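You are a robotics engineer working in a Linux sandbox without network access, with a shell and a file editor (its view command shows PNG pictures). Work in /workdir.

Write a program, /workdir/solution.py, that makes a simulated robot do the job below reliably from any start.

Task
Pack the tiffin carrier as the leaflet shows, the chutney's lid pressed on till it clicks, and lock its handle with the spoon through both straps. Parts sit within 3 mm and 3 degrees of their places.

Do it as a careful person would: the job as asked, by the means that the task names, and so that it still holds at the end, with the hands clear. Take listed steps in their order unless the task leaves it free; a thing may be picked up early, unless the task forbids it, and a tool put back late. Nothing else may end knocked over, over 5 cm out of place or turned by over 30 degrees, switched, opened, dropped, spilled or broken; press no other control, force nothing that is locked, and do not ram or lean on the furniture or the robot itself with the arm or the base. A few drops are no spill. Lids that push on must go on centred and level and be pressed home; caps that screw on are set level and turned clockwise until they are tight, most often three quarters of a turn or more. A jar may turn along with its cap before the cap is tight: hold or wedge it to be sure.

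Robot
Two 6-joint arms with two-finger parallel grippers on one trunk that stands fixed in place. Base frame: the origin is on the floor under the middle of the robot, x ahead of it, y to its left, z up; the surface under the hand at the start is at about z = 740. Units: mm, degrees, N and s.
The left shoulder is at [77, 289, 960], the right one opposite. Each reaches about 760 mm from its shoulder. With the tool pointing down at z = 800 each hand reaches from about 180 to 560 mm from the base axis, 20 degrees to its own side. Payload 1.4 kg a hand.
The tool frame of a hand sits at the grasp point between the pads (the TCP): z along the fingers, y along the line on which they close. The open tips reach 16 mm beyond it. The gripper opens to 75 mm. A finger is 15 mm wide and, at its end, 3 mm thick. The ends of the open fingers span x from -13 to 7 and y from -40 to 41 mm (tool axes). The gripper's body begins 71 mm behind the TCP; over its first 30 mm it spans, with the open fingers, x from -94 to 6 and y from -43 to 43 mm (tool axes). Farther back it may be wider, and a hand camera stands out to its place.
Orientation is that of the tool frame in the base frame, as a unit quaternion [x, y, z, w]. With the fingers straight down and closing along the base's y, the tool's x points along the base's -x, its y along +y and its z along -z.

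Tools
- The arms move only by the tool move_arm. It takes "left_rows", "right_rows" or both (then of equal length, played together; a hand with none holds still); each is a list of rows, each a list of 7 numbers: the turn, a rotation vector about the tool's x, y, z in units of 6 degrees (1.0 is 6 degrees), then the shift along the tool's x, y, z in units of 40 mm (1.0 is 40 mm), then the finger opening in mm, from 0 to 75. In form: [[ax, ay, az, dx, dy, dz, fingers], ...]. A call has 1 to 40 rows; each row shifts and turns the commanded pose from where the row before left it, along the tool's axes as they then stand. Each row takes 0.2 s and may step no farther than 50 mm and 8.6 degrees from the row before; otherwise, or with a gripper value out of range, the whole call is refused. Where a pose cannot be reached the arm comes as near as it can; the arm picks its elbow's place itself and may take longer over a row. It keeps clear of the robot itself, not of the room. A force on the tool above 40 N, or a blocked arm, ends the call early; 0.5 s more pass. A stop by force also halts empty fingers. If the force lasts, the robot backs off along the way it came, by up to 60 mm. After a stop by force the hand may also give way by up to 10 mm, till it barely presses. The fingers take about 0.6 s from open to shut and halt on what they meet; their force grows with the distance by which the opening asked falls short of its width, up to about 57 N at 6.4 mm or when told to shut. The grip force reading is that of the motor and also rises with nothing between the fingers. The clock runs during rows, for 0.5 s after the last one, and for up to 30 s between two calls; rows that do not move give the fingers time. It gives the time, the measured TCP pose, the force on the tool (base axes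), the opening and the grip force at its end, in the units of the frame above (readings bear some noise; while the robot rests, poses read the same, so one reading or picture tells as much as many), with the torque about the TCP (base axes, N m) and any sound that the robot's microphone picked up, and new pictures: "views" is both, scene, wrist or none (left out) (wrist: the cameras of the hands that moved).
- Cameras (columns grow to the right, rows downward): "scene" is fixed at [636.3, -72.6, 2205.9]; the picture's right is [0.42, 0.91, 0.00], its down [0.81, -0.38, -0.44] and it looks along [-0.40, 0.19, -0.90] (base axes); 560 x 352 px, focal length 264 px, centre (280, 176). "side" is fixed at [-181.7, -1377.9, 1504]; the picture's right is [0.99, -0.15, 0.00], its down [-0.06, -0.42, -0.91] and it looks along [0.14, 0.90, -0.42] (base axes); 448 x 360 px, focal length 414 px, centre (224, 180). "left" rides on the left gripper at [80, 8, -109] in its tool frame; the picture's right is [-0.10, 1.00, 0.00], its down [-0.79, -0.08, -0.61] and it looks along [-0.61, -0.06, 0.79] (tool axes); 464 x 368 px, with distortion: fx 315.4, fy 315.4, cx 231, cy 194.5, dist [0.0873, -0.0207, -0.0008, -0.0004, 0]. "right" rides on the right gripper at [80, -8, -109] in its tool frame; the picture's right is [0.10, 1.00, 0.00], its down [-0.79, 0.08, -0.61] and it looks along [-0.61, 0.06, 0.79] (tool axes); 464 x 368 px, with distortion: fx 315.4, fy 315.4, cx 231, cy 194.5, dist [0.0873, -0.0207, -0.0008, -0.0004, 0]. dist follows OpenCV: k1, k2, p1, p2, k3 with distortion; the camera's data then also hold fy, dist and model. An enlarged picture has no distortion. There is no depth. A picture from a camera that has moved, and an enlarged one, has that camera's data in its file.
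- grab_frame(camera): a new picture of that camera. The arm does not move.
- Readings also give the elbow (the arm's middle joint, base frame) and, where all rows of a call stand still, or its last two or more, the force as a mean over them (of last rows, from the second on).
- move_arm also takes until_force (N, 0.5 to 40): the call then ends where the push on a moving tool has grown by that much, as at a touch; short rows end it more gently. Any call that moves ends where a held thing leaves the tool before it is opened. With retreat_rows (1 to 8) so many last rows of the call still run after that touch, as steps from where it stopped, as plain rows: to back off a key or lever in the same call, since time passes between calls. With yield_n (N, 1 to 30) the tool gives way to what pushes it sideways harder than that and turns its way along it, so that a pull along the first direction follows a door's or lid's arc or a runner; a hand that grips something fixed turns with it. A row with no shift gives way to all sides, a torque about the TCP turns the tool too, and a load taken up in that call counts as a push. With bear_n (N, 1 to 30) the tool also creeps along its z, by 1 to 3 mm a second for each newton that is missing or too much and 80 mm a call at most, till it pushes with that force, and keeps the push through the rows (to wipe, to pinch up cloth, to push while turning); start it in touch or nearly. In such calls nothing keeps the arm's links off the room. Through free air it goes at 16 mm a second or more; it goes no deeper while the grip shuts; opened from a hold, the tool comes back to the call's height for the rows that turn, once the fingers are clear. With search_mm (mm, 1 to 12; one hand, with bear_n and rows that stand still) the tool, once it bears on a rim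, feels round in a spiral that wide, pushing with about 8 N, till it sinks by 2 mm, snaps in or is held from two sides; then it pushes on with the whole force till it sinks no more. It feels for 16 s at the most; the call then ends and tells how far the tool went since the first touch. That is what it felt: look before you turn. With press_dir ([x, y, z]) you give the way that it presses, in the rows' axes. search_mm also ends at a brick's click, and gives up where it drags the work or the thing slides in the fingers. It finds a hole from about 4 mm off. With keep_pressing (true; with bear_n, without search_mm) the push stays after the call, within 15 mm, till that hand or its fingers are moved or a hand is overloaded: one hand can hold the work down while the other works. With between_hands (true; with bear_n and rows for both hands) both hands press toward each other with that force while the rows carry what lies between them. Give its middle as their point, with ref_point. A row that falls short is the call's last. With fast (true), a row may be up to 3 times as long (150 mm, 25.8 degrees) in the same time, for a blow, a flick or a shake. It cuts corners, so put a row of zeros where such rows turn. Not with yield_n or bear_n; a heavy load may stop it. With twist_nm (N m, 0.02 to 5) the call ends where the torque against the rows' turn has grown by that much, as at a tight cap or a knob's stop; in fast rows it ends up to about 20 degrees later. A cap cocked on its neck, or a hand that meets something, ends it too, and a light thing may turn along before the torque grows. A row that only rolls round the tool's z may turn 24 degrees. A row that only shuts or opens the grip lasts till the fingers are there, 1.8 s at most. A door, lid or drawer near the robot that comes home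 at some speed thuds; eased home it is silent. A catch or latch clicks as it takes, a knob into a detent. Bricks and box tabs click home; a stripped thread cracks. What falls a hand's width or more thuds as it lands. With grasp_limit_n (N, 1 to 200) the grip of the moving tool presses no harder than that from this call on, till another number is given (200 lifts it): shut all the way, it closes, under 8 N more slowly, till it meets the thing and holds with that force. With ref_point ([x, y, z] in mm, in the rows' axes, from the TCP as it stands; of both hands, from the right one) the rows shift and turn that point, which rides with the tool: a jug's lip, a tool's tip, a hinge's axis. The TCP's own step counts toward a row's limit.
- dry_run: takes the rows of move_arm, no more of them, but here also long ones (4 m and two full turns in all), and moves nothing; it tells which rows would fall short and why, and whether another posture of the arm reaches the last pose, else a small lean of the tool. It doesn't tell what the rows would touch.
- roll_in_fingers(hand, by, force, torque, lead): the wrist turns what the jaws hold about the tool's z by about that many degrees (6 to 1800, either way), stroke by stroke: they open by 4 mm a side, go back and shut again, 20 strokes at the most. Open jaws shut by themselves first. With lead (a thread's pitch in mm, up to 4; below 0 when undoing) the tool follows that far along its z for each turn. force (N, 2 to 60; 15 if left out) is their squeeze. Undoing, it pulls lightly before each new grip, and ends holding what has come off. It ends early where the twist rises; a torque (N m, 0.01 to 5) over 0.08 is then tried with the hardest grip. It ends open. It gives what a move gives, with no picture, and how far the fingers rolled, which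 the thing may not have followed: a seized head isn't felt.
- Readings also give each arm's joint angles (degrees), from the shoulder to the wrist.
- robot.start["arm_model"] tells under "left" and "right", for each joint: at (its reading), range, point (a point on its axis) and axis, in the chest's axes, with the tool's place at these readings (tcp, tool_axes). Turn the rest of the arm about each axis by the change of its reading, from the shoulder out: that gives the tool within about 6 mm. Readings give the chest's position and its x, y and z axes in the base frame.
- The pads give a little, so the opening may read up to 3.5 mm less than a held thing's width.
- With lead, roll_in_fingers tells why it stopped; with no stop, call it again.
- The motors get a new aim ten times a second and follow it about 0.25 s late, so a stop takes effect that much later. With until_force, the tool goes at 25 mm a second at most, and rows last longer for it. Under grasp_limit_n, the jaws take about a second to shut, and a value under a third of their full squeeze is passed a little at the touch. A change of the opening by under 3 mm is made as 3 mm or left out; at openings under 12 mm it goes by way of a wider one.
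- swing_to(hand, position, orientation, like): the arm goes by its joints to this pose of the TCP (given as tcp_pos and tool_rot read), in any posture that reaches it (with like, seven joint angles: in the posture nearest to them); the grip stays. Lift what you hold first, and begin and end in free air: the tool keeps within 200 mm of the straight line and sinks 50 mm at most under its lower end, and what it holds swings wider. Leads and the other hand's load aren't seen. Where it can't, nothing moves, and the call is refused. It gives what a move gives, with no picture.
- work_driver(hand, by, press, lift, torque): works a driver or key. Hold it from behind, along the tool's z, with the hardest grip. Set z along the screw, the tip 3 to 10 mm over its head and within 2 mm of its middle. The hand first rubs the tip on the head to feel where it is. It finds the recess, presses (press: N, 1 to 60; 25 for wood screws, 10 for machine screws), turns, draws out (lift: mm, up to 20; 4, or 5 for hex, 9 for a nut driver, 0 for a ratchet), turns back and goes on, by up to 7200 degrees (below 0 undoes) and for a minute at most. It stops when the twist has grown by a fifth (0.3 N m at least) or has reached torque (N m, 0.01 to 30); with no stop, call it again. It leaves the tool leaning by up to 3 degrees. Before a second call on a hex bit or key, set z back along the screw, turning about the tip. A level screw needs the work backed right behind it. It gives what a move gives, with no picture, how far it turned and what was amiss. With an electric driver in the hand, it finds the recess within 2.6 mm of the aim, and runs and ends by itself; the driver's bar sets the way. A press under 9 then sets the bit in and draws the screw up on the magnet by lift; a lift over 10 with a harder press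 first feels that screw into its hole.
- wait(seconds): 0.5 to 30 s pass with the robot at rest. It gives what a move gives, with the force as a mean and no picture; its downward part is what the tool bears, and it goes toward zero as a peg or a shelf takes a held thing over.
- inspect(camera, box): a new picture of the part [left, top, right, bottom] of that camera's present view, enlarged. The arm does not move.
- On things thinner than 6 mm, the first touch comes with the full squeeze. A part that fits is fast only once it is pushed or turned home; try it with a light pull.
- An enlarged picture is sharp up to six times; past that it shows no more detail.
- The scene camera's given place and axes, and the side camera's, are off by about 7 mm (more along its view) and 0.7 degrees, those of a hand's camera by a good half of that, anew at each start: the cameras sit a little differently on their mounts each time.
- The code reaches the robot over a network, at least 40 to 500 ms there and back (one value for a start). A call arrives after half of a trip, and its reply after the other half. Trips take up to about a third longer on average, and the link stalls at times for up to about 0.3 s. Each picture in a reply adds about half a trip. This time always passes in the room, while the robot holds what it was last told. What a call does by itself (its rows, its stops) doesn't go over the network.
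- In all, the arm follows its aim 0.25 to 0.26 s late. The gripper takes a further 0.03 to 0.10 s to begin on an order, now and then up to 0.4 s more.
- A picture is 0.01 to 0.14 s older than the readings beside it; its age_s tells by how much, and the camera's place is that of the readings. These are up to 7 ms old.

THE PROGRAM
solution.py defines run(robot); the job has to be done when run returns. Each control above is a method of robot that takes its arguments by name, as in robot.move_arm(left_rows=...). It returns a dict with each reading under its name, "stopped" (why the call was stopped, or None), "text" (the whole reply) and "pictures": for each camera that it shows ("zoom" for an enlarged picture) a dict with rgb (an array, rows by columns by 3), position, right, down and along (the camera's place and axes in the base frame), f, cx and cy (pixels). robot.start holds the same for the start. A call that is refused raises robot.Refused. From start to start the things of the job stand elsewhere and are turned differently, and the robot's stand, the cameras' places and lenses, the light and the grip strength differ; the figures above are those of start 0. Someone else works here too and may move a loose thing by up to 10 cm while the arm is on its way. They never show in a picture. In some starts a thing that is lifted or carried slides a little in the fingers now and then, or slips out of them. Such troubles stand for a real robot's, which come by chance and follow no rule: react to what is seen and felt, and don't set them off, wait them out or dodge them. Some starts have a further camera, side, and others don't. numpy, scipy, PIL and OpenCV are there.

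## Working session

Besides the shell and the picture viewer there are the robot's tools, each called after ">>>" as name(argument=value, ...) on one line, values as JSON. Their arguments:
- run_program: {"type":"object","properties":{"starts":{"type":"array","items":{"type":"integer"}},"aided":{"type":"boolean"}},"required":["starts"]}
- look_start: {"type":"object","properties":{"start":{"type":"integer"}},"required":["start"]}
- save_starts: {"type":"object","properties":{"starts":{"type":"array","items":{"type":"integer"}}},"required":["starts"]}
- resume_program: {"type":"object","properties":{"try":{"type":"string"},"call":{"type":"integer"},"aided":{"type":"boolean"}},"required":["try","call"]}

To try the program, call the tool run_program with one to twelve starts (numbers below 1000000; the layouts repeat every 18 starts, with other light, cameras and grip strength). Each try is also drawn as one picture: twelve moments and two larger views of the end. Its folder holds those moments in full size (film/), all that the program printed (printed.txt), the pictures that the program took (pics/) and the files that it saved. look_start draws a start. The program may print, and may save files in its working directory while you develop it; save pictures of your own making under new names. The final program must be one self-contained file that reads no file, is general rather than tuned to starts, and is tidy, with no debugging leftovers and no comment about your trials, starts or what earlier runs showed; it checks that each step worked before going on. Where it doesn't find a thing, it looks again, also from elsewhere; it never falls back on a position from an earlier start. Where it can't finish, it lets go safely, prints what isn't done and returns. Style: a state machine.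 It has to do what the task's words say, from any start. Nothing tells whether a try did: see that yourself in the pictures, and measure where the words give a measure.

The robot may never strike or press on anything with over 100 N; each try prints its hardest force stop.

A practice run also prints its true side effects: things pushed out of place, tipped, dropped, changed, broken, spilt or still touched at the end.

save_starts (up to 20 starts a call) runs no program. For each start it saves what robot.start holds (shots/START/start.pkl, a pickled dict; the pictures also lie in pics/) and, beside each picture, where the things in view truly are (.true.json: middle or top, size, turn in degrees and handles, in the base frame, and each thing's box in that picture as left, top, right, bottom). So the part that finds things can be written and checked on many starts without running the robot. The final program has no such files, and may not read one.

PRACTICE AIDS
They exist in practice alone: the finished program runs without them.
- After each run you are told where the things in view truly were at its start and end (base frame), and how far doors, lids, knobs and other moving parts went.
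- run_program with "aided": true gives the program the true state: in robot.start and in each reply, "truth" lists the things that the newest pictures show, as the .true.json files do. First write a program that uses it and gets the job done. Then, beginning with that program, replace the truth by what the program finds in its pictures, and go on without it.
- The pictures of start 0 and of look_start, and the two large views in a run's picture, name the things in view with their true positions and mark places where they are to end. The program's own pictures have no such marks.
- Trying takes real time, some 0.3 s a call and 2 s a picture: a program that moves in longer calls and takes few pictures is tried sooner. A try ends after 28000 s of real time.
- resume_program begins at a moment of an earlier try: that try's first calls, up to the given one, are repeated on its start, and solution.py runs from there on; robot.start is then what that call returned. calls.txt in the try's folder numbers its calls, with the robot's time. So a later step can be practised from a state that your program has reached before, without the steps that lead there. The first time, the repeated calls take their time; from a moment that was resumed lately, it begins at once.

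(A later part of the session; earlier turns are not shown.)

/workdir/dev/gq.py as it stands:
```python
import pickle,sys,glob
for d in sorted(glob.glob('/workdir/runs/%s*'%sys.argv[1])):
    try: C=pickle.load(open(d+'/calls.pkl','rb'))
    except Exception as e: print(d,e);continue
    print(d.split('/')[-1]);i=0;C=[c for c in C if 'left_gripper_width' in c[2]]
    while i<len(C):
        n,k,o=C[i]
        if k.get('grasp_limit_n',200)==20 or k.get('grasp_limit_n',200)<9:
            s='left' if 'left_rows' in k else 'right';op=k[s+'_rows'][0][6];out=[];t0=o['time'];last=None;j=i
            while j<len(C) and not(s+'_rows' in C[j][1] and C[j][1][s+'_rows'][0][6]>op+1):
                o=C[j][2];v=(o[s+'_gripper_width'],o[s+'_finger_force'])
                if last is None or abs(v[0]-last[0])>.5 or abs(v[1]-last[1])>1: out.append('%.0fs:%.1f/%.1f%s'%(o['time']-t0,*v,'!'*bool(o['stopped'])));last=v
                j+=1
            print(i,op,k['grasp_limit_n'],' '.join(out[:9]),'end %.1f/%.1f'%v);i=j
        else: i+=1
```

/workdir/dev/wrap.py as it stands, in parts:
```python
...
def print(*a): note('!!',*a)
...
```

```bash
cd /workdir; for r in runs/056_*; do echo "$r: $(grep '!!' $r/trace.txt | grep -v 'heard: snap' | grep -v 'move_arm stopped' | cut -c1-75 | sed 's/ !! / /' | tr '\n' ';')"; done; cd dev; python3 acc.py 056 | cut -c1-200; python3 gq.py 056_start97 056_start100 | cut -c1-220 | head -40
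```

```text
runs/056_start100: 262 OFF [1.6 1.1 0.6] t0.0 ;368 Setback: the left arm was stopped: stopped in row 6 (left hand): the;405 Setback: the left arm was stopped: stopped in row 8 (left hand): the;1160 The carrier is packed and locked.;
runs/056_start89: 360 OFF [-2.9 -1 0.5] t0.0 ;385 OFF [-1.7 1.1 0.3] t0.0 ;520 OFF [2.8 -0.2 -0.6] t0.0 ;593 OFF [0.8 -4.4 0.] t0.0 ;887 OFF [2.1 -2 -1.6] t0.5 ;909 OFF [-0.9 0.7 -0.7] t2.1 ;1101 The carrier is packed and locked.;
runs/056_start90: 850 OFF [-2.3 -0.2 -0.8] t0.6 ;1041 The carrier is packed and locked.;
runs/056_start91: 257 OFF [-1 2.2 -0.2] t0.0 ;397 OFF [2 0.9 -0.6] t0.0 ;508 OFF [-1.6 0.7 -0.1] t0.0 [6];848 OFF [2 -0.3 -1.4] t2.2 ;1063 The carrier is packed and locked.;
runs/056_start92: 218 Setback: the paddu is not where it was;289 Setback: the right arm was stopped: stopped in row 6 (right hand): t;291 Setback: the right arm was stopped: stopped in row 3 (right hand): t;401 OFF [-0.4 -2.4 0.1] t0.0 ;565 OFF [-2.1 -0.2 0.6] t0.0 ;798 OFF [-1.8 1 -0.5] t0.0 ;1072 The carrier is packed and locked.;
runs/056_start93: 397 OFF [-0.8 -1.8 -0.7] t0.0 ;697 OFF [-0.5 -1.8 -0.7] t0.6 ;770 OFF [-1.9 1.2 -0.1] t0.0 [11];886 OFF [-2.4 1.5 2.] t1.0 ;960 OFF [-1.6 0.1 -1.1] t1.5 ;1197 The carrier is packed and locked.;
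runs/056_start94: 218 OFF [1.9 -3.3 -0.4] t0.0 [1];645 OFF [2.2 2.1 0.7] t0.0 ;819 OFF [-1.9 1.2 -0.5] t0.1 ;846 OFF [-1.7 0.7 -1.8] t0.2 ;1081 Setback: the left arm was stopped: stopped in row 3 (left hand): th;1278 The carrier is packed and locked.;
runs/056_start95: 187 Setback: the paddu is not where it was;216 Setback: the right arm was stopped: stopped in row 6 (right hand): t;325 OFF [-0.3 2.6 -0.2] t0.0 ;558 OFF [1.6 1.7 -0.1] t0.0 ;671 OFF [1 -4.6 -2.4] t0.0 ;695 OFF [2.2 -1.6 -1.4] t0.0 ;1009 OFF [-1 -0.1 -0.7] t1.4 ;1141 Setback: the right arm was stopped: stopped in row 5 (right hand): ;1243 The carrier is packed and locked.;
runs/056_start96: 303 OFF [-3 2 0.3] t0.0 ;833 OFF [2.5 0.8 -0.4] t0.0 ;992 OFF [0.5 -1.5 -1.5] t0.7 ;1190 The carrier is packed and locked.;
runs/056_start97: 106 Setback: the tin is not where it was;271 OFF [-1.1 -2.3 0.2] t0.0 [1, 3];1142 The carrier is packed and locked.;
runs/056_start98: 332 Setback: the paddu is not where it was;881 OFF [1.9 -1 -1.2] t0.7 ;904 OFF [-1.9 0.4 -0.7] t0.7 ;1117 The carrier is packed and locked.;
runs/056_start99: 212 OFF [-0.3 2.5 -0.6] t0.0 [1];336 Setback: the paddu is not where it was;628 OFF [1.6 -1.1 -0.1] t0.0 ;735 OFF [-1.8 -1 -1.1] t0.1 ;927 OFF [1.8 1.3 0.1] t1.6 [12];952 OFF [-0.1 -2.3 -0.5] t0.0 ;1186 The carrier is packed and locked.;
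00  1 paddu l  -17   0  10 w35.4 42.3 g [-3.7 -0.0 +7.4] set [ -0.1  -0.1 +14.8] open [+0.3 -0.2 -0.1] res [+0.9 -0.5] rest [+0.7 -0.3] hand [+0.7 -0.1] 
00  2 paddu l   33 -10  -5 w31.3 42.3 g [-3.1 +0.0 +6.0] set [ -0.3  +0.2 +15.9] open [+0.1 -0.4 +0.3] res [+1.2 -1.6] rest [+1.4 -1.4] hand [+0.4 -2.0] 
00  3 paddu l   33  25  10 w35.1 42.0 g [ -1.9  +1.6 +11.9] set [-0.1 +0.2 +1.7] open [+0.7 -0.3 -0.1] res [+0.2 +0.9] rest [-0.4 +1.1] hand [+0.3 +1.1] 
00  4 paddu l  -31  25 -10 w35.1 42.0 g [ -0.4  -0.3 +11.6] set [+0.2 +0.3 +4.7] open [+0.1 +0.0 +0.0] res [+0.1 +0.9] rest [-0.2 +0.6] hand [-0.5 +0.4] 
00  6 idli  l  -71  10  -4 w43.8 47.8 g [-1.7 -0.0 +9.8] set [ +0.3  -0.1 +12.4] open [-0.1 +0.0 -0.0] res [+0.4 -0.5] rest [+0.2 -0.4] hand [+0.4 +0.0] 
00  7 idli  l   38 -15  -4 w43.8 47.6 g [ -0.9  -0.0 +10.0] set [+0.2 -0.4 +8.8] open [+0.6 -0.3 -0.3] res [+0.9 +0.7] rest [+0.1 +1.4] hand [+0.9 +1.0] 
00  8 idli  l    3  40   0 w43.5 48.4 g [ -1.5  +0.2 +13.4] set [+0.1 +0.0 +2.2] open [+0.2 -0.1 +0.1] res [-0.7 -0.8] rest [-1.0 -0.7] hand [-1.1 -0.7] 
00 10 chutn l    3  20   0 w42.9 51.0 g [ -2.0  +0.1 +12.9] set [+0.2 -0.7 -0.6] open [+0.3 -0.0 -0.4] res [+1.0 -0.3] rest [+0.5 +0.4] hand [+0.5 +0.4] 
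00 11 laddu l  -47   0   0 w31.6 36.8 g [-2.9 -0.0 +6.8] set [-0.1 -0.2 +5.7] open [+0.3 -0.2 -0.1] res [+0.5 +0.2] rest [+0.4 +0.6] hand [-0.2 +0.7] 
00 12 laddu l -126  30   0 w32.8 36.8 g [-3.0 -0.7 +9.0] set [+0.3 +0.1 +4.5] open [-0.4 +0.2 +0.0] res [-0.3 -1.1] rest [-0.1 -1.4] hand [+1.2 +0.7] 
89  2 paddu l   26 -15  -5 w35.4 42.4 g [-3.1 +0.0 +7.6] set [+0.1 +0.1 +1.5] open [-1.1 +0.6 -0.6] res [+0.2 +0.1] rest [+1.2 -0.6] hand [+0.8 -1.0] 
89  1 paddu l  -24   0  10 w35.6 42.4 g [-3.6 -0.7 +8.7] set [ -0.2  +0.0 +12.7] open [+0.2 -0.1 +0.0] res [-0.1 -0.2] rest [-0.2 -0.0] hand [-0.1 -0.1] 
89  4 paddu l  -29  30 -10 w35.6 42.4 g [ -0.5  -0.1 +12.2] set [-0.3 +0.2 +1.9] open [-0.0 +0.0 -0.1] res [-0.7 -0.2] rest [-0.3 -0.4] hand [-0.1 -0.5] 
89  3 paddu r   31  25  10 w35.6 42.4 g [ -2.8  -0.4 +10.7] set [-0.0 +0.0 +8.3] open [+0.4 +0.4 +1.1] res [-0.8 +3.0] rest [-1.2 +2.5] hand [+0.3 +2.8] 
89  3 paddu l   31  25  10 w36.4 42.4 g [ +0.5  -0.0 +15.0] set [+0.4 +1.0 +2.2] open [+0.7 -0.5 +0.8] res [+1.2 +1.7] rest [+0.1 +1.1] hand [+0.6 +0.9] again
89  7 idli  l   31 -15  -4 w43.7 47.6 g [-1.6 -0.0 +8.9] set [+0.3 +0.2 +6.8] open [-0.2 +0.1 +0.2] res [+0.9 +1.2] rest [+0.8 +0.9] hand [+1.1 +0.4] 
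89  6 idli  l  -78  10  -4 w42.4 48.4 g [-1.8 -0.0 +9.2] set [ +0.1  -0.5 +12.8] open [-0.2 +0.1 -0.1] res [-0.4 -2.8] rest [-0.3 -2.4] hand [+2.3 -0.8] 
89  6 idli  l  -78  10  -4 w42.4 48.6 g [ -0.7  +0.0 +13.9] set [+0.9 +0.5 +1.9] open [+0.7 -0.4 +0.8] res [-0.4 +1.0] rest [-2.0 +0.8] hand [-1.2 -1.7] again
89  8 idli  r   -4  40   0 w42.9 47.8 g [ -3.0  -0.3 +12.0] set [-0.2 +0.2 +2.5] open [-0.3 -0.4 -0.1] res [-4.5 -0.5] rest [-3.9 -0.2] hand [-3.9 -0.5] 
89  8 idli  l   -4  25   1 w42.6 47.6 g [ -0.6  -0.0 +14.4] set [+1.3 -0.2 +2.1] open [-0.8 +0.5 -0.3] res [+0.8 -0.1] rest [+0.3 -0.5] hand [+0.3 -0.5] again
89 10 chutn l   -4  20   0 w43.4 51.2 g [ -3.0  +0.3 +14.4] set [+0.5 -0.1 -0.3] open [-0.1 +0.0 -0.0] res [+0.2 -0.2] rest [-0.2 -0.1] hand [-0.1 -0.1] 
89 12 laddu l -134  30   0 w31.5 37.4 g [-5.5 -0.9 +8.9] set [-0.4 +0.2 +4.7] open [-0.0 +0.0 +0.7] res [-0.0 -0.7] rest [+0.4 -0.9] hand [+0.4 +0.9] 
89 11 laddu r  116  45   0 w31.7 36.7 g [-2.6 -0.7 +7.0] set [+0.3 -0.1 +7.8] open [-0.4 -0.4 -0.1] res [-0.1 +0.1] rest [+0.0 +0.5] hand [+0.5 -0.2] 
90  1 paddu r   -8   0  10 w35.5 42.5 g [-1.7 -1.1 +7.2] set [-0.1 -0.1 +5.4] open [-0.0 -0.1 +0.1] res [-0.2 -0.8] rest [-0.1 -0.6] hand [+0.0 -0.6] 
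90  2 paddu l   43 -20   0 w36.2 42.2 g [-3.4 +0.0 +6.4] set [ -0.3  +0.3 +14.2] open [-0.0 +0.0 -0.0] res [-0.2 +0.7] rest [+0.2 +0.3] hand [+0.3 +0.1] 
90  3 paddu r   42  25  10 w33.8 41.8 g [-1.5 -1.1 +8.2] set [-0.2 -0.4 +1.6] open [+0.2 +0.2 +0.3] res [-0.4 +0.2] rest [-0.4 +0.4] hand [-0.0 +0.5] 
90  4 paddu r   -8  25 -10 w36.0 42.0 g [ -1.7  -1.3 +10.2] set [+0.4 -0.2 +9.8] open [+0.2 +0.2 +1.2] res [-0.4 +0.2] rest [-0.9 +0.1] hand [-0.9 +0.0] 
90  6 idli  l  -68   5  -4 w43.0 48.0 g [-3.3 +0.0 +7.7] set [ -0.4  -0.1 +14.2] open [+0.1 -0.1 -0.0] res [-0.7 -0.7] rest [-0.4 -0.5] hand [+0.3 -0.6] 
90  7 idli  l   48 -15  -4 w43.5 48.5 g [-2.3 +0.0 +9.5] set [-0.3 -0.3 +9.5] open [+0.1 -0.1 -0.2] res [-0.4 +0.1] rest [-0.3 +0.5] hand [+0.2 +0.6] 
90  8 idli  r   13  40   0 w43.0 48.0 g [ -3.0  -1.4 +10.6] set [+0.1 +0.3 +1.9] open [+0.4 +0.1 -0.1] res [-0.5 +0.0] rest [-1.1 -0.3] hand [-1.1 -0.0] 
90 10 chutn l   12  20   0 w43.0 51.0 g [ +1.3  -1.5 +12.1] set [-0.4 +0.7 +0.0] open [-0.3 +0.2 +0.1] res [-0.7 +1.1] rest [-0.0 +0.3] hand [+0.0 +0.3] 
90 11 laddu r  -32   0   5 w31.8 36.8 g [-2.8 -0.9 +7.5] set [ +0.2  +0.3 +10.4] open [-0.2 -0.2 -0.1] res [+0.0 -0.4] rest [+0.0 -0.5] hand [+0.3 -0.4] 
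90 12 laddu l -123  45   0 w32.0 37.0 g [-2.6 -1.2 +6.9] set [-0.1 +0.0 +6.1] open [+0.3 -0.1 +0.2] res [-0.0 -0.5] rest [-0.2 -0.4] hand [+0.5 +0.1] 
91  2 paddu l   26 -15  -5 w35.3 42.2 g [ -5.4  +0.0 +10.4] set [+0.3 +0.3 +1.2] open [-0.0 -0.0 +0.0] res [+0.4 -0.3] rest [+0.1 -0.5] hand [-0.1 -0.5] 
91  1 paddu l  -24   0  10 w34.7 41.9 g [-2.1 -0.0 +8.1] set [ +0.1  -0.4 +12.5] open [-0.0 +0.0 +0.0] res [+2.2 +0.8] rest [+2.2 +1.2] hand [+1.5 +2.0] 
91  1 paddu l   -4   0  10 w36.0 41.9 g [ -0.0  +0.0 +12.4] set [+0.1 -0.5 +1.3] open [-0.2 +0.1 -0.8] res [+0.2 +0.3] rest [+0.3 +0.7] hand [+0.2 +0.7] again
91  4 paddu l  -38  25 -10 w34.7 41.5 g [ -2.2  +0.4 +13.4] set [+0.5 +0.1 +3.1] open [-0.2 +0.1 -0.1] res [+0.9 -0.7] rest [+0.6 -0.9] hand [+1.0 -0.3] 
91  3 paddu r   31  25  10 w35.0 41.9 g [ -2.1  +1.3 +11.1] set [-0.2 -0.3 +7.7] open [-0.2 -0.1 -0.0] res [+0.8 -2.1] rest [+1.1 -1.6] hand [+0.2 -2.0] 
91  7 idli  l   32 -15  -4 w44.0 48.0 g [ -2.3  +0.0 +10.0] set [-0.2 +0.3 +5.7] open [-0.9 +0.4 +0.1] res [+0.8 +1.5] rest [+1.8 +0.8] hand [+2.0 -0.3] 
91  6 idli  r  -39 -15   4 w43.7 47.7 g [-2.9 -0.0 +8.7] set [+0.4 -0.1 +9.9] open [+0.7 +0.7 -0.0] res [+0.6 +0.4] rest [-0.5 -0.3] hand [-0.2 -0.6] 
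91  8 idli  r   -3  35   0 w43.4 48.4 g [ -4.0  +1.5 +10.8] set [+0.3 +0.1 +5.2] open [+0.2 +0.3 +0.1] res [-0.1 -1.3] rest [-0.6 -1.6] hand [-0.5 -1.7] 
91 10 chutn l   -3  20   0 w43.1 51.1 g [ -1.9  -0.3 +11.5] set [+1.0 -0.9 -0.6] open [+0.4 -0.3 +0.3] res [+0.9 -1.3] rest [-0.5 -0.1] hand [-0.5 -0.2] 
91 12 laddu l -124  45   0 w31.6 36.6 g [-4.6 -1.2 +6.8] set [ +0.4  -0.1 +11.6] open [+0.0 -0.0 +0.0] res [+0.8 +0.2] rest [+0.4 +0.3] hand [-0.5 +0.1] 
91 11 laddu r  126  40   0 w31.6 36.6 g [-0.8 +0.9 +7.1] set [-0.9 -0.6 +0.9] open [-0.2 -0.1 +0.1] res [-0.9 -1.0] rest [+0.1 -0.3] hand [-0.3 +0.1] 
92  1 paddu r  -22 -20   5 w35.4 42.6 g [-2.8 -0.0 +6.7] set [+0.0 +0.2 +9.4] open [-0.7 -0.4 -0.2] res [+0.5 -0.5] rest [+1.1 -0.3] hand [+1.2 +0.2] 
92  2 paddu l   38 -10  -5 w36.3 42.3 g [-3.4 +0.0 +6.8] set [ -0.3  +0.3 +13.8] open [+0.3 -0.2 +1.0] res [-0.3 +0.9] rest [-0.3 +0.9] hand [+0.3 +0.9] 
92  3 paddu r   44  25  10 w35.4 42.6 g [ -3.2  -0.6 +12.1] set [-0.1 +0.2 +6.8] open [-0.1 -0.1 -0.3] res [-1.0 +0.8] rest [-0.8 +0.7] hand [-0.1 +1.1] 
92  4 paddu r  -26  24 -10 w33.6 41.7 g [ -1.6  -0.4 +13.0] set [+0.1 +0.2 +8.4] open [+0.0 +0.0 -0.0] res [-2.4 +0.0] rest [-2.5 -0.1] hand [-2.2 -1.2] 
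92  4 paddu r   54   9 -10 w33.6 41.7 g [ -0.8  -0.0 +15.5] set [+0.8 -0.1 +1.7] open [-0.1 -0.0 -0.0] res [+0.0 +0.8] rest [-0.7 +0.9] hand [+0.3 +1.1] again
92  6 idli  r  -27 -15   4 w43.5 48.3 g [-3.1 -0.0 +9.0] set [ -0.4  +0.2 +10.3] open [+0.1 +0.4 +0.8] res [-0.8 -0.3] rest [-0.5 -0.8] hand [-0.1 -1.0] 
92  7 idli  r   88   5   4 w43.5 47.7 g [-2.0 +0.0 +9.0] set [ +0.3  -0.1 +13.4] open [+0.1 +0.2 -0.0] res [-0.6 +2.1] rest [-1.0 +1.9] hand [+1.9 +1.0] 
92  8 idli  r    9  35   0 w43.2 48.3 g [ -4.6  +0.4 +11.1] set [-0.2 +0.1 +3.0] open [+0.9 +0.6 +0.4] res [-0.4 +0.1] rest [-1.0 -0.7] hand [-1.1 -0.5] 
92 10 chutn l    8  20   0 w43.2 51.3 g [ -1.8  -0.5 +11.7] set [+0.7 -0.6 -0.3] open [+0.0 -0.0 +0.0] res [-0.1 -0.1] rest [-0.8 +0.6] hand [-0.7 +0.7] 
92 11 laddu r  -42   0   0 w31.2 37.2 g [-2.7 +0.0 +7.9] set [-0.2 +0.4 +6.0] open [+0.1 +0.1 +0.0] res [+0.1 +0.1] rest [+0.2 -0.4] hand [+0.4 -0.2] 
92 12 laddu r   63   0   0 w30.9 36.9 g [-3.1 -0.0 +7.1] set [+0.1 +0.2 +5.8] open [-0.1 -0.1 +0.2] res [+0.7 +1.9] rest [+0.7 +1.8] hand [+1.9 +0.2] 
92 12 laddu l -127  30   0 w31.2 37.2 g [ -0.7  -0.0 +11.1] set [-0.1 +0.1 +1.8] open [+0.4 -0.4 +1.3] res [+0.8 +0.2] rest [+0.4 +0.5] hand [-0.7 +0.0] again
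93  2 paddu r   14  20 -10 w36.1 42.2 g [ -2.1  +0.3 +11.4] set [-0.1 +0.2 +9.6] open [-0.2 -0.1 -0.1] res [+0.1 +0.3] rest [+0.3 +0.2] hand [+0.4 +0.1] 
93  1 paddu r  -31   0  10 w35.3 42.6 g [-2.0 -0.0 +8.3] set [ -0.6  -0.4 +12.1] open [-0.6 -0.3 +0.3] res [-1.2 -0.7] rest [-0.0 -0.0] hand [-0.0 -0.0] 
93  4 paddu l  -36  30 -10 w35.3 42.6 g [ -0.5  -0.9 +10.6] set [-0.3 -0.1 +2.1] open [-0.4 -0.0 +0.1] res [-0.8 -0.0] rest [-0.0 +0.1] hand [-0.1 +0.1] 
93  3 paddu r   24  25  10 w35.0 42.2 g [ -2.4  -2.4 +13.2] set [+0.3 -0.0 +6.6] open [+0.0 -0.1 -0.0] res [-1.6 +1.2] rest [-1.9 +1.3] hand [-1.3 +1.9] 
93  7 idli  r   64  10   4 w42.9 47.9 g [-1.6 -0.0 +9.5] set [ -0.2  -0.2 +12.6] open [-0.2 -0.1 -0.1] res [+0.4 +0.6] rest [+0.8 +0.9] hand [+1.1 -0.3] 
93  6 idli  r  -86   5   0 w41.4 48.3 g [-2.8 -0.0 +7.4] set [ +0.5  -0.0 +14.1] open [+0.2 +0.1 +1.3] res [+0.8 -1.2] rest [+0.0 -1.2] hand [+1.2 -0.0] 
93  8 idli  r  -11  40   0 w42.9 47.9 g [ -0.5  +0.3 +11.5] set [+0.0 -0.2 +3.5] open [-0.6 -0.4 -1.0] res [-1.5 +0.5] rest [-0.9 +1.1] hand [-1.1 +0.9] 
93 10 chutn r  -11  19   1 w43.3 51.3 g [ -3.2  +0.2 +14.6] set [-0.3 +0.6 -0.5] open [+1.3 +0.4 +3.2] res [-1.7 +0.8] rest [-2.6 -0.2] hand [-2.6 -0.7] 
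93 10 chutn r  -11  19   0 w42.9 50.9 g [ +0.9  +0.0 +17.2] set [+0.7 -0.8 +2.5] open [+0.0 -0.0 -0.0] res [-0.0 -0.2] rest [-0.7 +0.6] hand [-0.8 +0.5] again
93 12 laddu r   29  10  -5 w31.9 36.9 g [-3.5 -0.0 +7.1] set [ +0.4  +0.2 +12.2] open [-0.5 -0.3 +0.3] res [+1.6 +1.6] rest [+1.6 +1.7] hand [+2.2 +0.7] 
93 12 laddu r   19  10  -5 w31.5 36.5 g [ -0.2  -0.0 +12.7] set [-0.7 -0.5 +2.5] open [-0.3 -0.2 -0.0] res [-0.2 -1.3] rest [+0.8 -0.6] hand [+0.5 -0.8] again
93 11 laddu r  109  40   0 w31.2 37.2 g [-2.7 -2.1 +7.2] set [-0.3 -0.0 +7.3] open [-0.7 -0.3 -0.1] res [-0.7 -0.1] rest [+0.3 +0.1] hand [+0.1 -0.3] 
94  2 paddu l   18   0 -10 w35.6 42.4 g [-3.6 -0.5 +9.5] set [+0.4 -0.4 +1.4] open [-0.3 +0.2 +0.0] res [-3.4 -1.8] rest [-3.4 -1.6] hand [-3.7 -0.4] 
94  2 paddu l   18   0 -10 w35.6 41.6 g [ +3.8  -0.0 +11.6] set [+0.5 +0.4 +0.9] open [-0.7 +0.4 +0.2] res [+0.4 +0.8] rest [+0.6 -0.1] hand [+0.6 -0.3] again
94  1 paddu l  -22   0  10 w35.9 41.9 g [-2.4 +0.0 +7.2] set [ +0.3  -0.1 +13.6] open [-1.1 +0.7 -0.2] res [+0.8 -0.3] rest [+1.6 -0.8] hand [+1.8 -0.2] 
94  4 paddu l  -37  25 -10 w35.4 42.4 g [ -2.1  +0.5 +11.9] set [+0.1 +0.2 +4.4] open [-0.8 +0.4 -0.2] res [-0.4 -0.1] rest [+0.2 -0.8] hand [+0.7 -0.5] 
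94  3 paddu r   33  25  10 w36.1 42.1 g [ -1.8  -0.7 +11.7] set [+0.3 +0.3 +6.1] open [-0.1 -0.1 +0.7] res [-0.4 +0.4] rest [-0.6 +0.1] hand [-0.4 +0.4] 
94  7 idli  l   33 -15  -4 w43.4 48.4 g [-2.9 +0.0 +9.9] set [-0.4 -0.3 +5.8] open [-0.1 +0.0 -0.0] res [+0.4 -0.4] rest [+0.9 -0.2] hand [+0.6 -0.7] 
94  6 idli  l  -77  10  -4 w43.4 48.4 g [-2.4 -0.0 +9.5] set [ +0.2  +0.3 +12.3] open [+0.0 +0.0 -0.0] res [+2.0 -2.3] rest [+1.8 -2.7] hand [+3.0 +1.2] 
94  6 idli  l  -87  10  -4 w42.6 47.6 g [ +2.2  -0.0 +10.6] set [+0.6 +0.2 +2.2] open [+0.0 -0.0 +0.1] res [-0.9 -0.2] rest [-1.5 -0.3] hand [+0.3 -1.5] again
94  8 idli  l   -2  40   0 w42.9 48.1 g [ -1.9  +0.2 +10.4] set [+0.0 -0.4 +2.6] open [+0.0 -0.0 +0.1] res [-0.9 -0.2] rest [-0.9 +0.2] hand [-0.9 +0.2] 
94 10 chutn r   -2  45   1 w43.2 51.2 g [ -2.2  +0.3 +12.7] set [+2.4 +1.3 +0.4] open [-0.1 -0.1 -0.0] res [+1.3 +1.9] rest [-1.1 +0.6] hand [-1.1 +0.6] 
94 10 chutn l    8  20   0 w42.9 51.0 g [ +2.3  +0.0 +17.1] set [+2.3 +1.6 +1.5] open [+0.2 -0.4 -0.1] res [+0.7 +1.6] rest [-1.8 +0.5] hand [-1.7 +0.7] again
94 10 chutn l   -2  20   0 w42.9 51.0 g [ +0.9  +0.0 +16.6] set [-1.4 -2.7 +1.7] open [+1.4 -0.9 +0.6] res [+0.1 -1.3] rest [+0.1 +2.2] hand [+0.0 +2.2] again
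94 12 laddu l -117  40   0 w30.9 36.9 g [ -2.0  -1.0 +11.2] set [-0.1 -0.1 +7.8] open [-0.1 +0.1 +0.2] res [-0.4 -0.7] rest [-0.1 -0.7] hand [+0.6 +0.2] 
94 11 laddu l  -52   0   0 w31.7 36.9 g [-3.5 +0.0 +7.6] set [+0.1 +0.0 +6.2] open [-0.4 +0.2 -0.1] res [+0.9 +0.5] rest [+1.2 +0.2] hand [+0.5 +1.1] 
95  1 paddu r   -7   0  10 w34.1 42.2 g [-2.7 -0.0 +7.2] set [+0.0 +0.3 +3.8] open [+0.1 +0.0 +0.2] res [+0.4 +0.1] rest [+0.3 -0.3] hand [+0.4 -0.2] 
95  2 paddu r   33   0 -10 w35.6 42.5 g [-1.2 +0.0 +7.4] set [ +0.1  +0.2 +14.7] open [+0.5 -0.1 +0.6] res [+2.5 +0.8] rest [+1.9 +0.7] hand [+2.0 -0.4] 
95  2 paddu r   23  -5  -5 w35.6 42.5 g [ +1.1  -0.0 +12.5] set [-0.6 +0.4 +0.3] open [+0.0 +0.0 -0.0] res [+0.8 +0.2] rest [+1.4 -0.3] hand [+1.2 -0.8] again
95  3 paddu r   38  30  10 w33.5 41.5 g [ -1.0  +0.6 +14.9] set [-0.0 +0.5 +1.9] open [+0.0 +0.0 +0.0] res [-0.6 -0.6] rest [-0.6 -1.0] hand [-1.1 -0.5] 
95  4 paddu l   -2  40  -5 w35.6 42.5 g [ -2.0  +0.0 +11.6] set [ -0.1  +0.4 +11.5] open [-0.0 -0.1 -0.0] res [-0.4 +1.2] rest [-0.3 +1.0] hand [-0.3 +1.0] 
95  6 idli  r  -62  11  -4 w43.1 48.0 g [-0.8 +0.0 +9.2] set [ +0.1  +0.1 +12.1] open [-0.7 -0.4 +0.1] res [+2.0 -1.1] rest [+2.6 -0.8] hand [+1.9 +2.0] 
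95  6 idli  r  -62  10  -4 w42.5 47.7 g [ -0.3  +0.0 +11.5] set [+1.1 +0.6 +1.6] open [-0.1 -0.1 +0.1] res [+0.8 +0.4] rest [-0.2 -0.1] hand [+0.0 -0.2] again
95  7 idli  r   93   5   4 w42.5 48.4 g [-2.8 -0.0 +9.1] set [ -0.0  +0.1 +12.0] open [-0.2 -0.1 +0.1] res [-0.9 +0.9] rest [-0.8 +0.9] hand [+0.9 +0.7] 
95  8 idli  r   13  40   0 w39.1 48.0 g [ -2.3  -0.4 +11.5] set [+0.0 -0.3 +3.2] open [-0.0 -0.0 -0.0] res [-4.2 -2.0] rest [-4.3 -1.6] hand [-4.5 -0.6] 
95  8 idli  r    3  25   0 w42.2 48.4 g [ -0.1  -0.0 +14.6] set [+2.9 -0.3 -0.1] open [-0.4 -0.2 -0.0] res [-1.1 -2.5] rest [-3.6 -1.9] hand [-3.7 -1.7] again
95  8 idli  r    3  30   0 w42.5 48.4 g [ -0.0  -0.0 +15.2] set [+4.6 +1.8 -1.9] open [-0.1 -0.5 -0.0] res [-0.3 +1.1] rest [-4.7 -0.2] hand [-4.7 +0.1] again
95 10 chutn r   13  20   0 w43.1 51.1 g [ -1.0  +0.1 +12.3] set [-0.4 -0.1 -0.3] open [+0.2 +0.1 -0.2] res [-0.5 +0.4] rest [-0.4 +0.4] hand [-0.3 +0.4] 
95 11 laddu r  -27   0   5 w31.6 36.6 g [-2.4 +0.0 +7.0] set [ -0.1  +0.1 +10.3] open [+0.0 +0.0 -0.2] res [+0.4 -0.3] rest [+0.5 -0.3] hand [+0.6 -0.1] 
95 12 laddu r   63   0   0 w31.6 36.6 g [-2.9 -0.0 +6.7] set [+0.6 +0.8 +6.3] open [-0.3 -0.1 +0.0] res [+1.1 +0.7] rest [+0.8 -0.0] hand [+0.3 -0.7] 
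96  1 paddu r   -1   5  10 w36.3 42.2 g [-1.9 -0.0 +8.9] set [ -0.4  +0.5 +11.1] open [+0.2 +0.1 +1.5] res [+1.0 -0.6] rest [+1.2 -1.1] hand [+1.2 -1.1] 
96  2 paddu l   49 -10  -5 w35.5 41.4 g [-3.8 +0.0 +7.8] set [ +0.3  -0.3 +12.6] open [-0.2 +0.3 -0.0] res [+0.6 +0.0] rest [+0.5 -0.0] hand [+0.3 -0.4] 
96  3 paddu r   54  25  10 w35.5 41.4 g [ -1.6  +0.4 +11.4] set [+0.2 -0.3 +2.7] open [-1.8 -1.4 -1.7] res [+1.0 +3.5] rest [+2.6 +5.1] hand [+5.7 +0.9] 
96  3 paddu r   54  30  10 w35.1 42.2 g [ +0.1  +0.0 +14.8] set [+0.6 -0.6 +2.8] open [-1.4 -1.1 -2.3] res [+0.5 -0.9] rest [+1.4 +0.8] hand [+1.5 -0.6] again
96  4 paddu l  -21  25 -10 w35.1 42.2 g [ -2.9  -2.0 +12.5] set [ +0.2  +0.2 +10.6] open [-0.1 +0.1 -0.0] res [+0.8 +1.2] rest [+0.8 +0.8] hand [+0.4 +1.1] 
96  6 idli  l  -56  10  -4 w41.8 47.7 g [-2.1 +0.0 +8.2] set [ -0.9  +0.3 +12.4] open [-0.1 +0.1 -0.1] res [-0.5 -1.5] rest [+0.4 -1.9] hand [+1.8 -0.7] 
96  7 idli  l   54 -15  -4 w43.7 47.7 g [ -2.9  +0.0 +10.1] set [+0.1 -0.5 +8.4] open [-0.1 +0.0 +0.0] res [-0.0 -0.5] rest [-0.1 -0.1] hand [-0.1 +0.0] 
96  8 idli  r   19  40   0 w41.4 48.5 g [ -1.5  -1.0 +12.6] set [-0.3 -0.4 +3.4] open [-0.3 -0.3 -0.2] res [-0.6 -0.6] rest [+0.0 +0.1] hand [+0.1 +0.1] 
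96 10 chutn l   19  20   0 w42.9 51.1 g [ -0.4  -0.4 +12.2] set [+0.3 -0.2 -0.2] open [+0.1 -0.1 +0.0] res [-0.2 -0.3] rest [-0.7 -0.0] hand [-0.6 +0.2] 
96 11 laddu l  -31   0   0 w31.4 36.6 g [-1.9 -0.0 +7.4] set [+0.1 -0.3 +8.4] open [-0.3 +0.2 +0.3] res [+1.6 -2.1] rest [+1.8 -2.0] hand [+2.5 -0.8] 
96 11 laddu l  -11   5   5 w31.8 36.6 g [ +1.1  +0.0 +14.3] set [-0.8 -0.1 +2.6] open [-0.9 +0.5 +0.2] res [+0.7 -1.1] rest [+2.4 -1.6] hand [+2.7 -1.1] again
96 12 laddu l -116  40   0 w31.4 37.4 g [-3.3 -2.5 +9.5] set [+0.0 +0.0 +3.7] open [-0.2 +0.1 -0.0] res [-0.1 -0.4] rest [+0.1 -0.6] hand [+0.5 +0.4] 
97  2 paddu l  -73  -5 -10 w32.4 42.5 g [-2.3 +0.0 +8.8] set [ +0.1  -0.2 +13.1] open [+0.8 -0.3 +1.1] res [-0.5 -1.0] rest [-1.4 -0.5] hand [+0.1 -1.5] 
97  4 paddu l   77  10   5 w34.6 41.8 g [-0.6 -0.6 +5.6] set [+0.2 -0.4 +8.0] open [-0.0 +0.0 -0.0] res [+0.6 +2.5] rest [+0.4 +2.8] hand [+2.9 +0.2] 
97  4 paddu l -103  15  -5 w34.9 42.1 g [ -4.2  -0.0 +14.0] set [-0.0 -0.3 +2.1] open [+1.7 -0.7 -0.3] res [+0.4 -0.3] rest [-1.3 +0.7] hand [-0.3 -1.4] again
97  1 paddu l -108 -15   5 w35.3 42.5 g [-2.6 -0.0 +7.5] set [ -0.6  +0.1 +12.0] open [+0.7 -0.5 +1.6] res [-1.4 -0.4] rest [-1.6 -0.0] hand [+0.5 -1.5] 
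97  3 paddu l  -43  25  10 w32.8 41.8 g [ -2.8  -1.0 +14.1] set [+0.4 -0.2 +8.1] open [-0.1 +0.1 -0.1] res [+0.6 +0.7] rest [+0.2 +0.8] hand [-0.4 +0.8] 
97  7 idli  l   -3  10   4 w41.4 47.5 g [-1.1 -0.0 +7.9] set [ -0.3  +0.3 +14.1] open [+0.0 -0.0 +0.0] res [+0.4 -0.7] rest [+0.7 -1.0] hand [+0.7 -0.9] 
97  8 idli  l  -78  40   0 w42.8 47.9 g [-0.1 -0.7 +9.4] set [-0.1 -0.1 +2.3] open [-0.1 +0.0 -0.0] res [-0.5 -0.5] rest [-0.2 -0.4] hand [+0.4 -0.3] 
97  6 idli  l -113 -15   4 w43.6 47.5 g [-2.3 -0.0 +8.3] set [ +0.3  -0.3 +10.3] open [-0.1 +0.1 -0.3] res [-0.3 -1.2] rest [-0.5 -1.0] hand [+1.1 -0.1] 
97 10 chutn l  -78  19   0 w43.2 51.1 g [ -1.2  -0.1 +13.4] set [+0.6 -0.3 -1.0] open [+0.1 +0.3 -0.0] res [+0.4 -0.2] rest [-0.3 -0.2] hand [+0.2 -0.3] 
97 12 laddu l  -28   0   0 w31.7 36.7 g [-2.9 -0.0 +7.8] set [-0.2 +0.1 +4.9] open [+0.2 -0.1 -0.1] res [+0.3 -0.5] rest [+0.3 -0.5] hand [+0.5 -0.3] 
97 11 laddu l   57  40   0 w33.1 37.1 g [-5.0 -0.8 +8.7] set [+0.4 +0.2 +3.3] open [-0.1 -0.1 +0.1] res [-0.6 -0.1] rest [-0.9 -0.2] hand [-0.7 +0.6] 
98  2 paddu l   17   0 -10 w35.7 41.6 g [-2.6 -0.0 +6.8] set [+0.4 -0.2 +5.4] open [-0.5 +0.3 -0.0] res [+0.6 -0.1] rest [+0.8 -0.2] hand [+0.7 -0.4] 
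98  1 paddu l  -22   0  10 w36.0 41.6 g [-1.5 -0.0 +7.8] set [ -0.2  -0.3 +14.5] open [-0.5 +0.3 +0.1] res [+1.1 -0.7] rest [+1.9 -0.6] hand [+2.0 +0.1] 
98  4 paddu l  -38  25 -10 w35.3 42.3 g [ -0.6  +0.4 +12.8] set [-0.1 +0.3 +6.0] open [+0.0 -0.0 +0.0] res [-1.3 +0.4] rest [-1.2 +0.0] hand [-1.0 -0.7] 
98  3 paddu r   33  25  10 w35.3 42.3 g [ -0.7  -1.1 +12.7] set [+0.4 +0.3 +6.0] open [+0.4 +0.3 +0.1] res [+0.4 -0.2] rest [-0.3 -0.8] hand [-0.7 -0.5] 
98  7 idli  l   32 -15  -4 w42.3 48.3 g [-1.8 -0.0 +9.1] set [-0.0 -0.2 +6.9] open [+0.2 -0.1 +1.3] res [+0.7 -0.5] rest [+0.5 -0.1] hand [+0.4 -0.4] 
98  6 idli  l  -78  10  -4 w43.4 48.3 g [-1.2 -0.0 +9.0] set [ -0.3  +0.2 +12.8] open [-0.4 +0.3 -0.2] res [-0.6 -0.8] rest [+0.1 -1.3] hand [+1.3 -0.1] 
98  8 idli  r   -2  40   0 w43.0 48.3 g [ -2.1  +0.5 +11.4] set [-0.0 +0.0 +2.5] open [+0.1 +0.1 -0.1] res [+0.3 +0.0] rest [+0.2 -0.1] hand [+0.2 -0.1] 
98 10 chutn l   -2  19   0 w42.7 50.8 g [ -2.9  -0.0 +11.7] set [-0.2 -0.4 -0.9] open [-0.7 +0.4 -0.1] res [+0.1 -0.3] rest [+0.9 -0.3] hand [+0.9 -0.2] 
98 12 laddu l -118  40   0 w31.5 37.4 g [-1.2 -1.3 +6.0] set [+0.6 +0.0 +8.6] open [-0.3 +0.1 -0.3] res [+0.6 -0.2] rest [+0.4 -0.3] hand [+0.1 +0.5] 
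98 11 laddu r  113  45   0 w31.5 36.4 g [-2.9 +1.3 +7.6] set [ +0.2  +0.0 +11.5] open [-0.1 -0.2 -0.8] res [+0.2 +0.5] rest [+0.1 +0.7] hand [+0.6 -0.4] 
99  2 paddu l   17   5 -10 w34.4 42.6 g [-1.2 +0.3 +6.6] set [+0.1 -0.5 +7.9] open [-0.0 +0.1 -0.0] res [+2.5 +0.2] rest [+2.4 +0.6] hand [+2.4 -0.2] 
99  2 paddu l   17   5 -10 w34.4 42.4 g [ +0.4  +0.0 +13.8] set [+0.2 +0.4 +1.7] open [+0.1 -0.0 -0.2] res [+0.5 +1.0] rest [+0.2 +0.6] hand [+0.4 +0.5] again
99  1 paddu r  -23   0  10 w34.7 41.9 g [-2.0 -0.5 +8.3] set [ -0.3  -0.2 +13.0] open [+1.4 +0.9 +3.2] res [+0.1 +0.7] rest [-1.0 +0.0] hand [-0.9 -0.4] 
99  4 paddu l  -32  25 -10 w32.9 41.9 g [ -2.4  +0.4 +13.6] set [-0.4 +0.1 +2.1] open [+0.1 -0.1 +0.5] res [-1.0 -0.3] rest [-0.7 -0.4] hand [-0.4 -0.7] 
99  3 paddu r   32  25  10 w34.9 41.9 g [ -3.6  +0.4 +11.2] set [-0.3 -0.1 +9.5] open [-0.1 +0.1 +0.4] res [+0.1 +0.3] rest [+0.5 +0.3] hand [+0.6 -0.0] 
99  7 idli  r   72  10   0 w43.7 47.7 g [-2.8 -0.0 +7.9] set [ +0.1  +0.4 +13.8] open [-0.5 -0.4 -0.5] res [+0.7 +0.4] rest [+1.2 +0.3] hand [+0.7 -1.0] 
99  6 idli  r   78  40   0 w43.8 47.7 g [-2.7 -0.3 +9.3] set [ +0.1  +0.0 +10.7] open [+0.3 +0.2 +0.2] res [-0.3 +0.2] rest [-0.7 +0.0] hand [-0.1 +0.7] 
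99  8 idli  r   -2  35   0 w42.6 47.6 g [-2.5 +1.8 +9.8] set [-0.1 -0.0 +5.6] open [+0.1 +0.1 +0.1] res [-1.2 -1.5] rest [-1.2 -1.6] hand [-1.2 -1.6] 
99 10 chutn r   -3  25  -1 w43.3 51.2 g [ -1.9  -1.0 +13.4] set [-0.5 +1.2 -1.2] open [+0.7 +0.2 +1.5] res [-0.9 +1.8] rest [-1.1 +0.4] hand [-1.1 +0.4] 
99 10 chutn r   -3  25   0 w43.0 51.0 g [ +2.8  +0.0 +17.1] set [+0.2 -0.8 +0.2] open [+0.3 +0.1 -0.6] res [+0.7 -1.0] rest [+0.1 -0.3] hand [+0.2 -0.3] again
99 12 laddu r   38  15  -5 w31.2 37.2 g [-3.2 -0.0 +6.8] set [ +0.1  -0.0 +13.8] open [-0.5 -0.3 +0.1] res [+1.0 +0.8] rest [+1.3 +1.1] hand [+1.8 +0.1] 
99 11 laddu r  107  45   0 w31.4 37.2 g [-3.4 -0.3 +6.7] set [ +0.4  -0.0 +11.3] open [+0.2 +0.1 +0.4] res [+0.4 +0.5] rest [-0.2 +0.4] hand [+0.5 +0.1] 
99 12 laddu r   27  15  -5 w31.4 37.2 g [ +4.0  -0.0 +12.7] set [+1.3 -0.2 +2.4] open [-0.5 -0.3 -0.3] res [-2.3 +0.2] rest [-3.1 +0.6] hand [-2.5 +2.0] again
99 12 laddu r   37  10  -5 w31.1 37.1 g [ +3.8  +0.0 +11.8] set [-0.3 +0.4 +2.5] open [-0.1 -0.0 +0.0] res [-0.4 +0.4] rest [-0.1 -0.0] hand [-0.1 +0.0] again
[+0.1 +0.0 -0.0 -0.0 +0.0 -0.0 -0.1 -0.0 +0.2 -0.0] [+0.7 +0.5 +0.5 +0.3 +1.0 +1.0 +1.3 +1.0 +1.4 +0.8]
056_start97
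127 0.0 1 0s:32.4/4.2 end 32.4/4.1
165 0.0 1 0s:34.6/3.4 end 34.6/2.9
209 0.0 1 0s:34.9/1.8 4s:34.9/2.9 end 34.9/3.0
232 0.0 1 0s:35.3/2.6 end 35.3/2.9
272 0.0 1 0s:34.6/4.5 end 34.6/4.5
306 0.0 1 0s:32.8/3.5 end 32.8/3.7
388 0.0 2 0s:41.4/7.4 14s:41.4/6.2 end 41.4/6.7
428 0.0 2 0s:42.8/7.1 7s:42.8/5.9 end 42.8/6.7
463 0.0 2 0s:44.6/1.8 end 44.6/2.6
497 0.0 2 0s:43.6/4.8 end 43.6/5.0
603 0.0 2 0s:31.7/4.1 end 31.7/4.2
638 0.0 2 0s:31.7/4.5 end 31.7/3.8
671 0.0 2 0s:33.1/2.6 end 33.1/2.3
```

```bash
cd /workdir/dev; cat > gq7.py <<'E'
import glob,re,sys
for r in sys.argv[1:]:
  for d in sorted(glob.glob('/workdir/runs/%s*'%r)):
    cur=None
    for l in open(d+'/trace.txt'):
        w=l.split()
        if ' == MOVE' in l or ' == NUDGE' in l:
            if cur: print(cur)
            cur='%s %s %s %s:'%(d.split('start')[1],w[0],w[2][0],w[6]) if 'paddu' in l else None
        elif cur and w[1]=='fingers' and not w[3].startswith(('(75','(51')): cur+=' %s>%s/%s'%(w[3].strip('(,)'),w[-2],w[-1])
        elif cur and 'move_arm stopped' in l: cur+=' !'
E
python3 gq7.py 056 | sed 's/ 42>4[0-9.]*\/0\.[0-3]//g'; grep -h "paddu" /workdir/shots/7/pics/*scene.true.json | head -3 | cut -c1-600
```

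```text
100 170 M -130,0,10: 39>38.6/0.1 ! 36>35.4/1.9 0>35.4/2.0
100 213 M -20,-10,-5: 39>39.1/0.2 36>35.7/0.3 40>39.7/0.1 37>36.8/0.9 34>34.5/0.8 38>38.6/0.1 35>35.4/0.2 ! 32>31.3/1.8 0>31.3/2.2
100 263 M -20,25,10: 39>38.9/0.0 ! 36>35.1/1.9 0>35.1/1.8
100 312 M 0,15,0: 39>38.9/0.0 ! 36>34.8/2.3 0>34.8/2.4
100 347 M 40,25,-10: 39>38.9/0.0 ! 36>36.2/0.0 40>40.3/0.1 37>37.1/0.1 ! 34>33.3/1.8 0>33.3/2.6 ! 0.0>0.0/43.6
100 385 M -10,25,-10: 39>38.9/0.1 ! 36>35.1/1.8 0>35.1/1.9 ! 0.0>0.0/14.6
100 418 M -60,25,-10: 39>38.6/1.0 36>35.1/1.8 0>35.1/2.6
89 168 M 40,-15,-5: 39>38.7/0.1 36>35.4/2.9 0>35.4/2.8
89 213 M -120,0,10: 39>39.0/0.3 ! 36>35.6/2.4 0>35.6/2.8
89 255 M -70,30,-10: 39>39.0/0.3 ! 36>35.6/2.5 0>35.6/2.2
89 306 M 10,25,10: 39>39.0/0.5 ! 36>35.6/2.3 0>35.6/2.7
89 361 N 31,25,10: 39>39.0/0.1 36>36.4/1.1 0>36.4/1.1
90 160 M 10,0,10: 39>39.0/0.3 ! 36>35.5/2.2 0>35.5/2.2
90 207 M 50,-20,0: 39>39.0/0.1 36>36.2/1.9 0>36.2/1.5
90 246 M 10,25,10: 39>39.0/0.0 ! 36>36.2/0.8 40>40.2/0.0 37>37.2/0.6 ! 34>33.8/2.9 0>33.8/2.9
90 307 M 40,25,-10: 39>38.8/0.5 ! 36>36.0/2.4 0>36.0/1.4
91 160 M -160,-15,-5: 39>39.1/0.1 ! 36>35.3/1.4 0>35.3/2.5
91 210 M -150,0,10: 39>39.1/0.3 36>34.7/3.0 0>34.7/3.4
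91 259 N -4,0,10: 39>38.8/0.0 ! 36>36.0/1.5 0>36.0/0.9
91 291 M -60,25,-10: 39>39.1/0.2 ! 36>34.7/3.6 0>34.7/3.7
91 348 M -40,25,10: 39>39.1/0.1 ! 36>35.0/2.6 0>35.0/3.3
92 170 M -100,-20,5: 39>39.0/0.7 ! 36>35.4/2.0 0>35.4/2.1
92 215 M 40,-10,-5:
92 228 M 50,-10,-5: 39>39.0/0.0 36>36.3/1.2 0>36.3/1.0
92 272 M 80,25,10: 39>39.0/0.5 ! 36>35.4/1.9 0>35.4/2.0 ! 0.0>26.7/1.2 ! 0.0>0.0/20.7
92 304 M -80,25,10: 39>39.0/1.0 ! 36>35.4/2.2 0>35.4/2.3
92 349 M 50,25,-10: 39>39.0/0.2 ! 36>36.0/0.4 40>40.2/0.2 37>37.2/0.4 ! 34>33.6/2.7 0>33.6/2.9
92 402 N 54,10,-10: 39>38.7/0.0 ! 36>36.0/1.0 40>39.9/0.1 37>36.9/0.5 ! 34>33.6/3.1 0>33.6/2.8
93 172 M 10,20,-10: 39>39.1/0.0 36>36.1/1.3 0>36.1/1.2
93 217 M -40,0,10: 39>39.1/0.0 ! 36>35.3/2.0 0>35.3/2.4
93 270 M 0,10,0: 39>39.1/0.3 ! 36>35.3/2.1 0>35.3/2.4
93 305 M -60,30,-10: 39>39.1/0.3 ! 36>35.3/2.8 0>35.3/2.6
93 351 M -40,25,10: 39>38.8/0.5 36>35.0/2.4 0>35.0/2.4
94 170 M 30,0,-10: 39>39.0/0.4 36>35.6/3.0 0>35.6/3.0
94 219 N 18,0,-10: 39>39.0/0.6 ! 36>35.6/2.6 0>35.6/1.8
94 250 M -100,0,10: 39>38.5/0.0 ! 36>35.9/1.7 0>35.9/1.4
94 294 M 80,10,0: 39>39.0/0.3 ! 36>35.6/2.4 0>35.6/2.7
94 328 M -55,25,-10: 39>38.7/0.5 ! 36>35.4/2.2 0>35.4/2.6
94 385 M -30,25,10: 39>38.7/0.3 ! 36>36.1/1.8 0>36.1/2.1
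95 184 M 0,0,10:
95 197 M -60,0,10: 39>39.4/0.0 36>34.4/2.3 0>34.4/1.9 ! 0.0>0.0/9.6
95 234 M 10,0,10: 39>39.1/0.1 ! 36>36.3/0.7 40>40.3/0.1 37>36.9/0.1 ! 34>34.1/1.4 0>34.1/1.7
95 285 M 80,0,-10: 39>39.1/0.2 ! 36>35.3/2.8 0>35.6/2.8
95 326 N 23,-5,-5: 39>39.1/0.1 ! 36>35.6/2.3 0>35.6/2.2
95 366 M 50,30,10: 39>39.1/0.1 36>36.0/0.8 40>40.0/0.1 37>37.2/0.3 ! 34>33.8/2.3 0>33.8/2.7
95 415 M -20,40,-5: 39>39.1/0.2 ! 36>35.6/2.7 0>35.6/2.4
96 164 M 30,5,10: 39>38.9/0.1 36>36.3/1.4 0>36.3/0.7
96 208 M 50,-10,-5: 39>39.2/0.3 ! 36>35.5/3.6 0>35.5/3.4
96 257 M 70,25,10: 39>39.2/0.0 ! 36>35.5/3.2 0>35.5/3.1
96 305 N 54,30,10: 39>38.5/0.0 36>35.1/2.3 0>35.1/3.5
96 341 M -90,25,-10: 39>38.9/0.0 36>35.1/2.7 0>35.1/3.0
97 178 M 40,-5,-10: 39>38.9/0.4 36>36.4/0.1 40>39.6/0.1 37>36.4/0.1 34>32.4/4.1 0>32.4/4.2
97 223 M -140,10,5: 39>38.9/0.0 ! 36>34.6/3.4 0>34.6/3.4
97 273 N -103,15,-5: 39>38.9/0.0 ! 36>34.9/2.1 0>34.9/1.8
97 307 M 50,-15,5: 39>38.9/0.0 36>35.3/2.9 0>35.3/2.6
97 355 M 90,10,0: 39>38.9/0.7 36>34.6/4.4 0>34.6/4.5
97 386 M -105,25,10: 39>38.9/0.2 36>36.4/0.1 40>40.3/0.1 37>37.4/0.1 34>32.8/3.4 0>32.8/3.5
98 173 M 30,0,-10: 39>38.8/0.0 ! 36>35.7/2.0 0>35.7/1.8
98 225 M -160,0,10: 39>38.8/0.1 ! 36>35.7/1.2 0>35.7/0.8
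98 273 M 30,25,-10: 39>38.8/0.6 ! 36>35.3/2.4 0>35.3/2.5
98 329 M -30,25,10:
98 342 M -10,25,10: 39>38.8/0.1 ! 36>35.3/1.9 0>35.3/2.3
99 164 M 40,5,-10: 39>39.1/0.0 ! 36>34.4/2.0 0>34.4/2.2
99 213 N 17,5,-10: 39>39.1/0.1 36>34.4/1.7 0>34.4/1.6
99 245 M -60,0,10: 39>38.6/0.1 36>34.7/2.5 0>34.7/2.9
99 296 M 70,10,0: 39>38.8/0.5 36>34.4/2.3 0>34.4/2.8
99 333 M -10,25,-10:
99 346 M -110,25,-10: 39>39.1/0.0 ! 36>36.5/0.6 40>39.5/0.1 37>36.5/0.1 34>32.9/2.1 0>32.9/1.5
99 396 M -30,25,10: 39>39.1/0.1 ! 36>34.9/2.6 0>34.9/1.8
{"time_s": 0.0, "things": [{"name": "carrier frame", "centre": [485.0, 157.0, 824.0], "size": [130.0, 130.0, 168.0], "yaw": -169.0, "tilt": 0, "foot_top_z": [740.0, 908.0], "box": [99, 88, 134, 121]}, {"name": "tiffin tin", "centre": [235.0, 307.0, 763.0], "size": [120.0, 120.0, 47.0], "yaw": 105.0, "tilt": 0, "foot_top_z": [740.0, 787.0], "box": [150, 114, 171, 134]}, {"name": "tiffin tin", "centre": [262.0, 477.0, 763.0], "size": [120.0, 120.0, 47.0], "yaw": -1.0, "tilt": 0, "foot_top_z": [740.0, 787.0], "box": [137, 133, 165, 156]}, {"name": "tiffin tin", "centre": [436.0, 560.0, 763.0], "s
```

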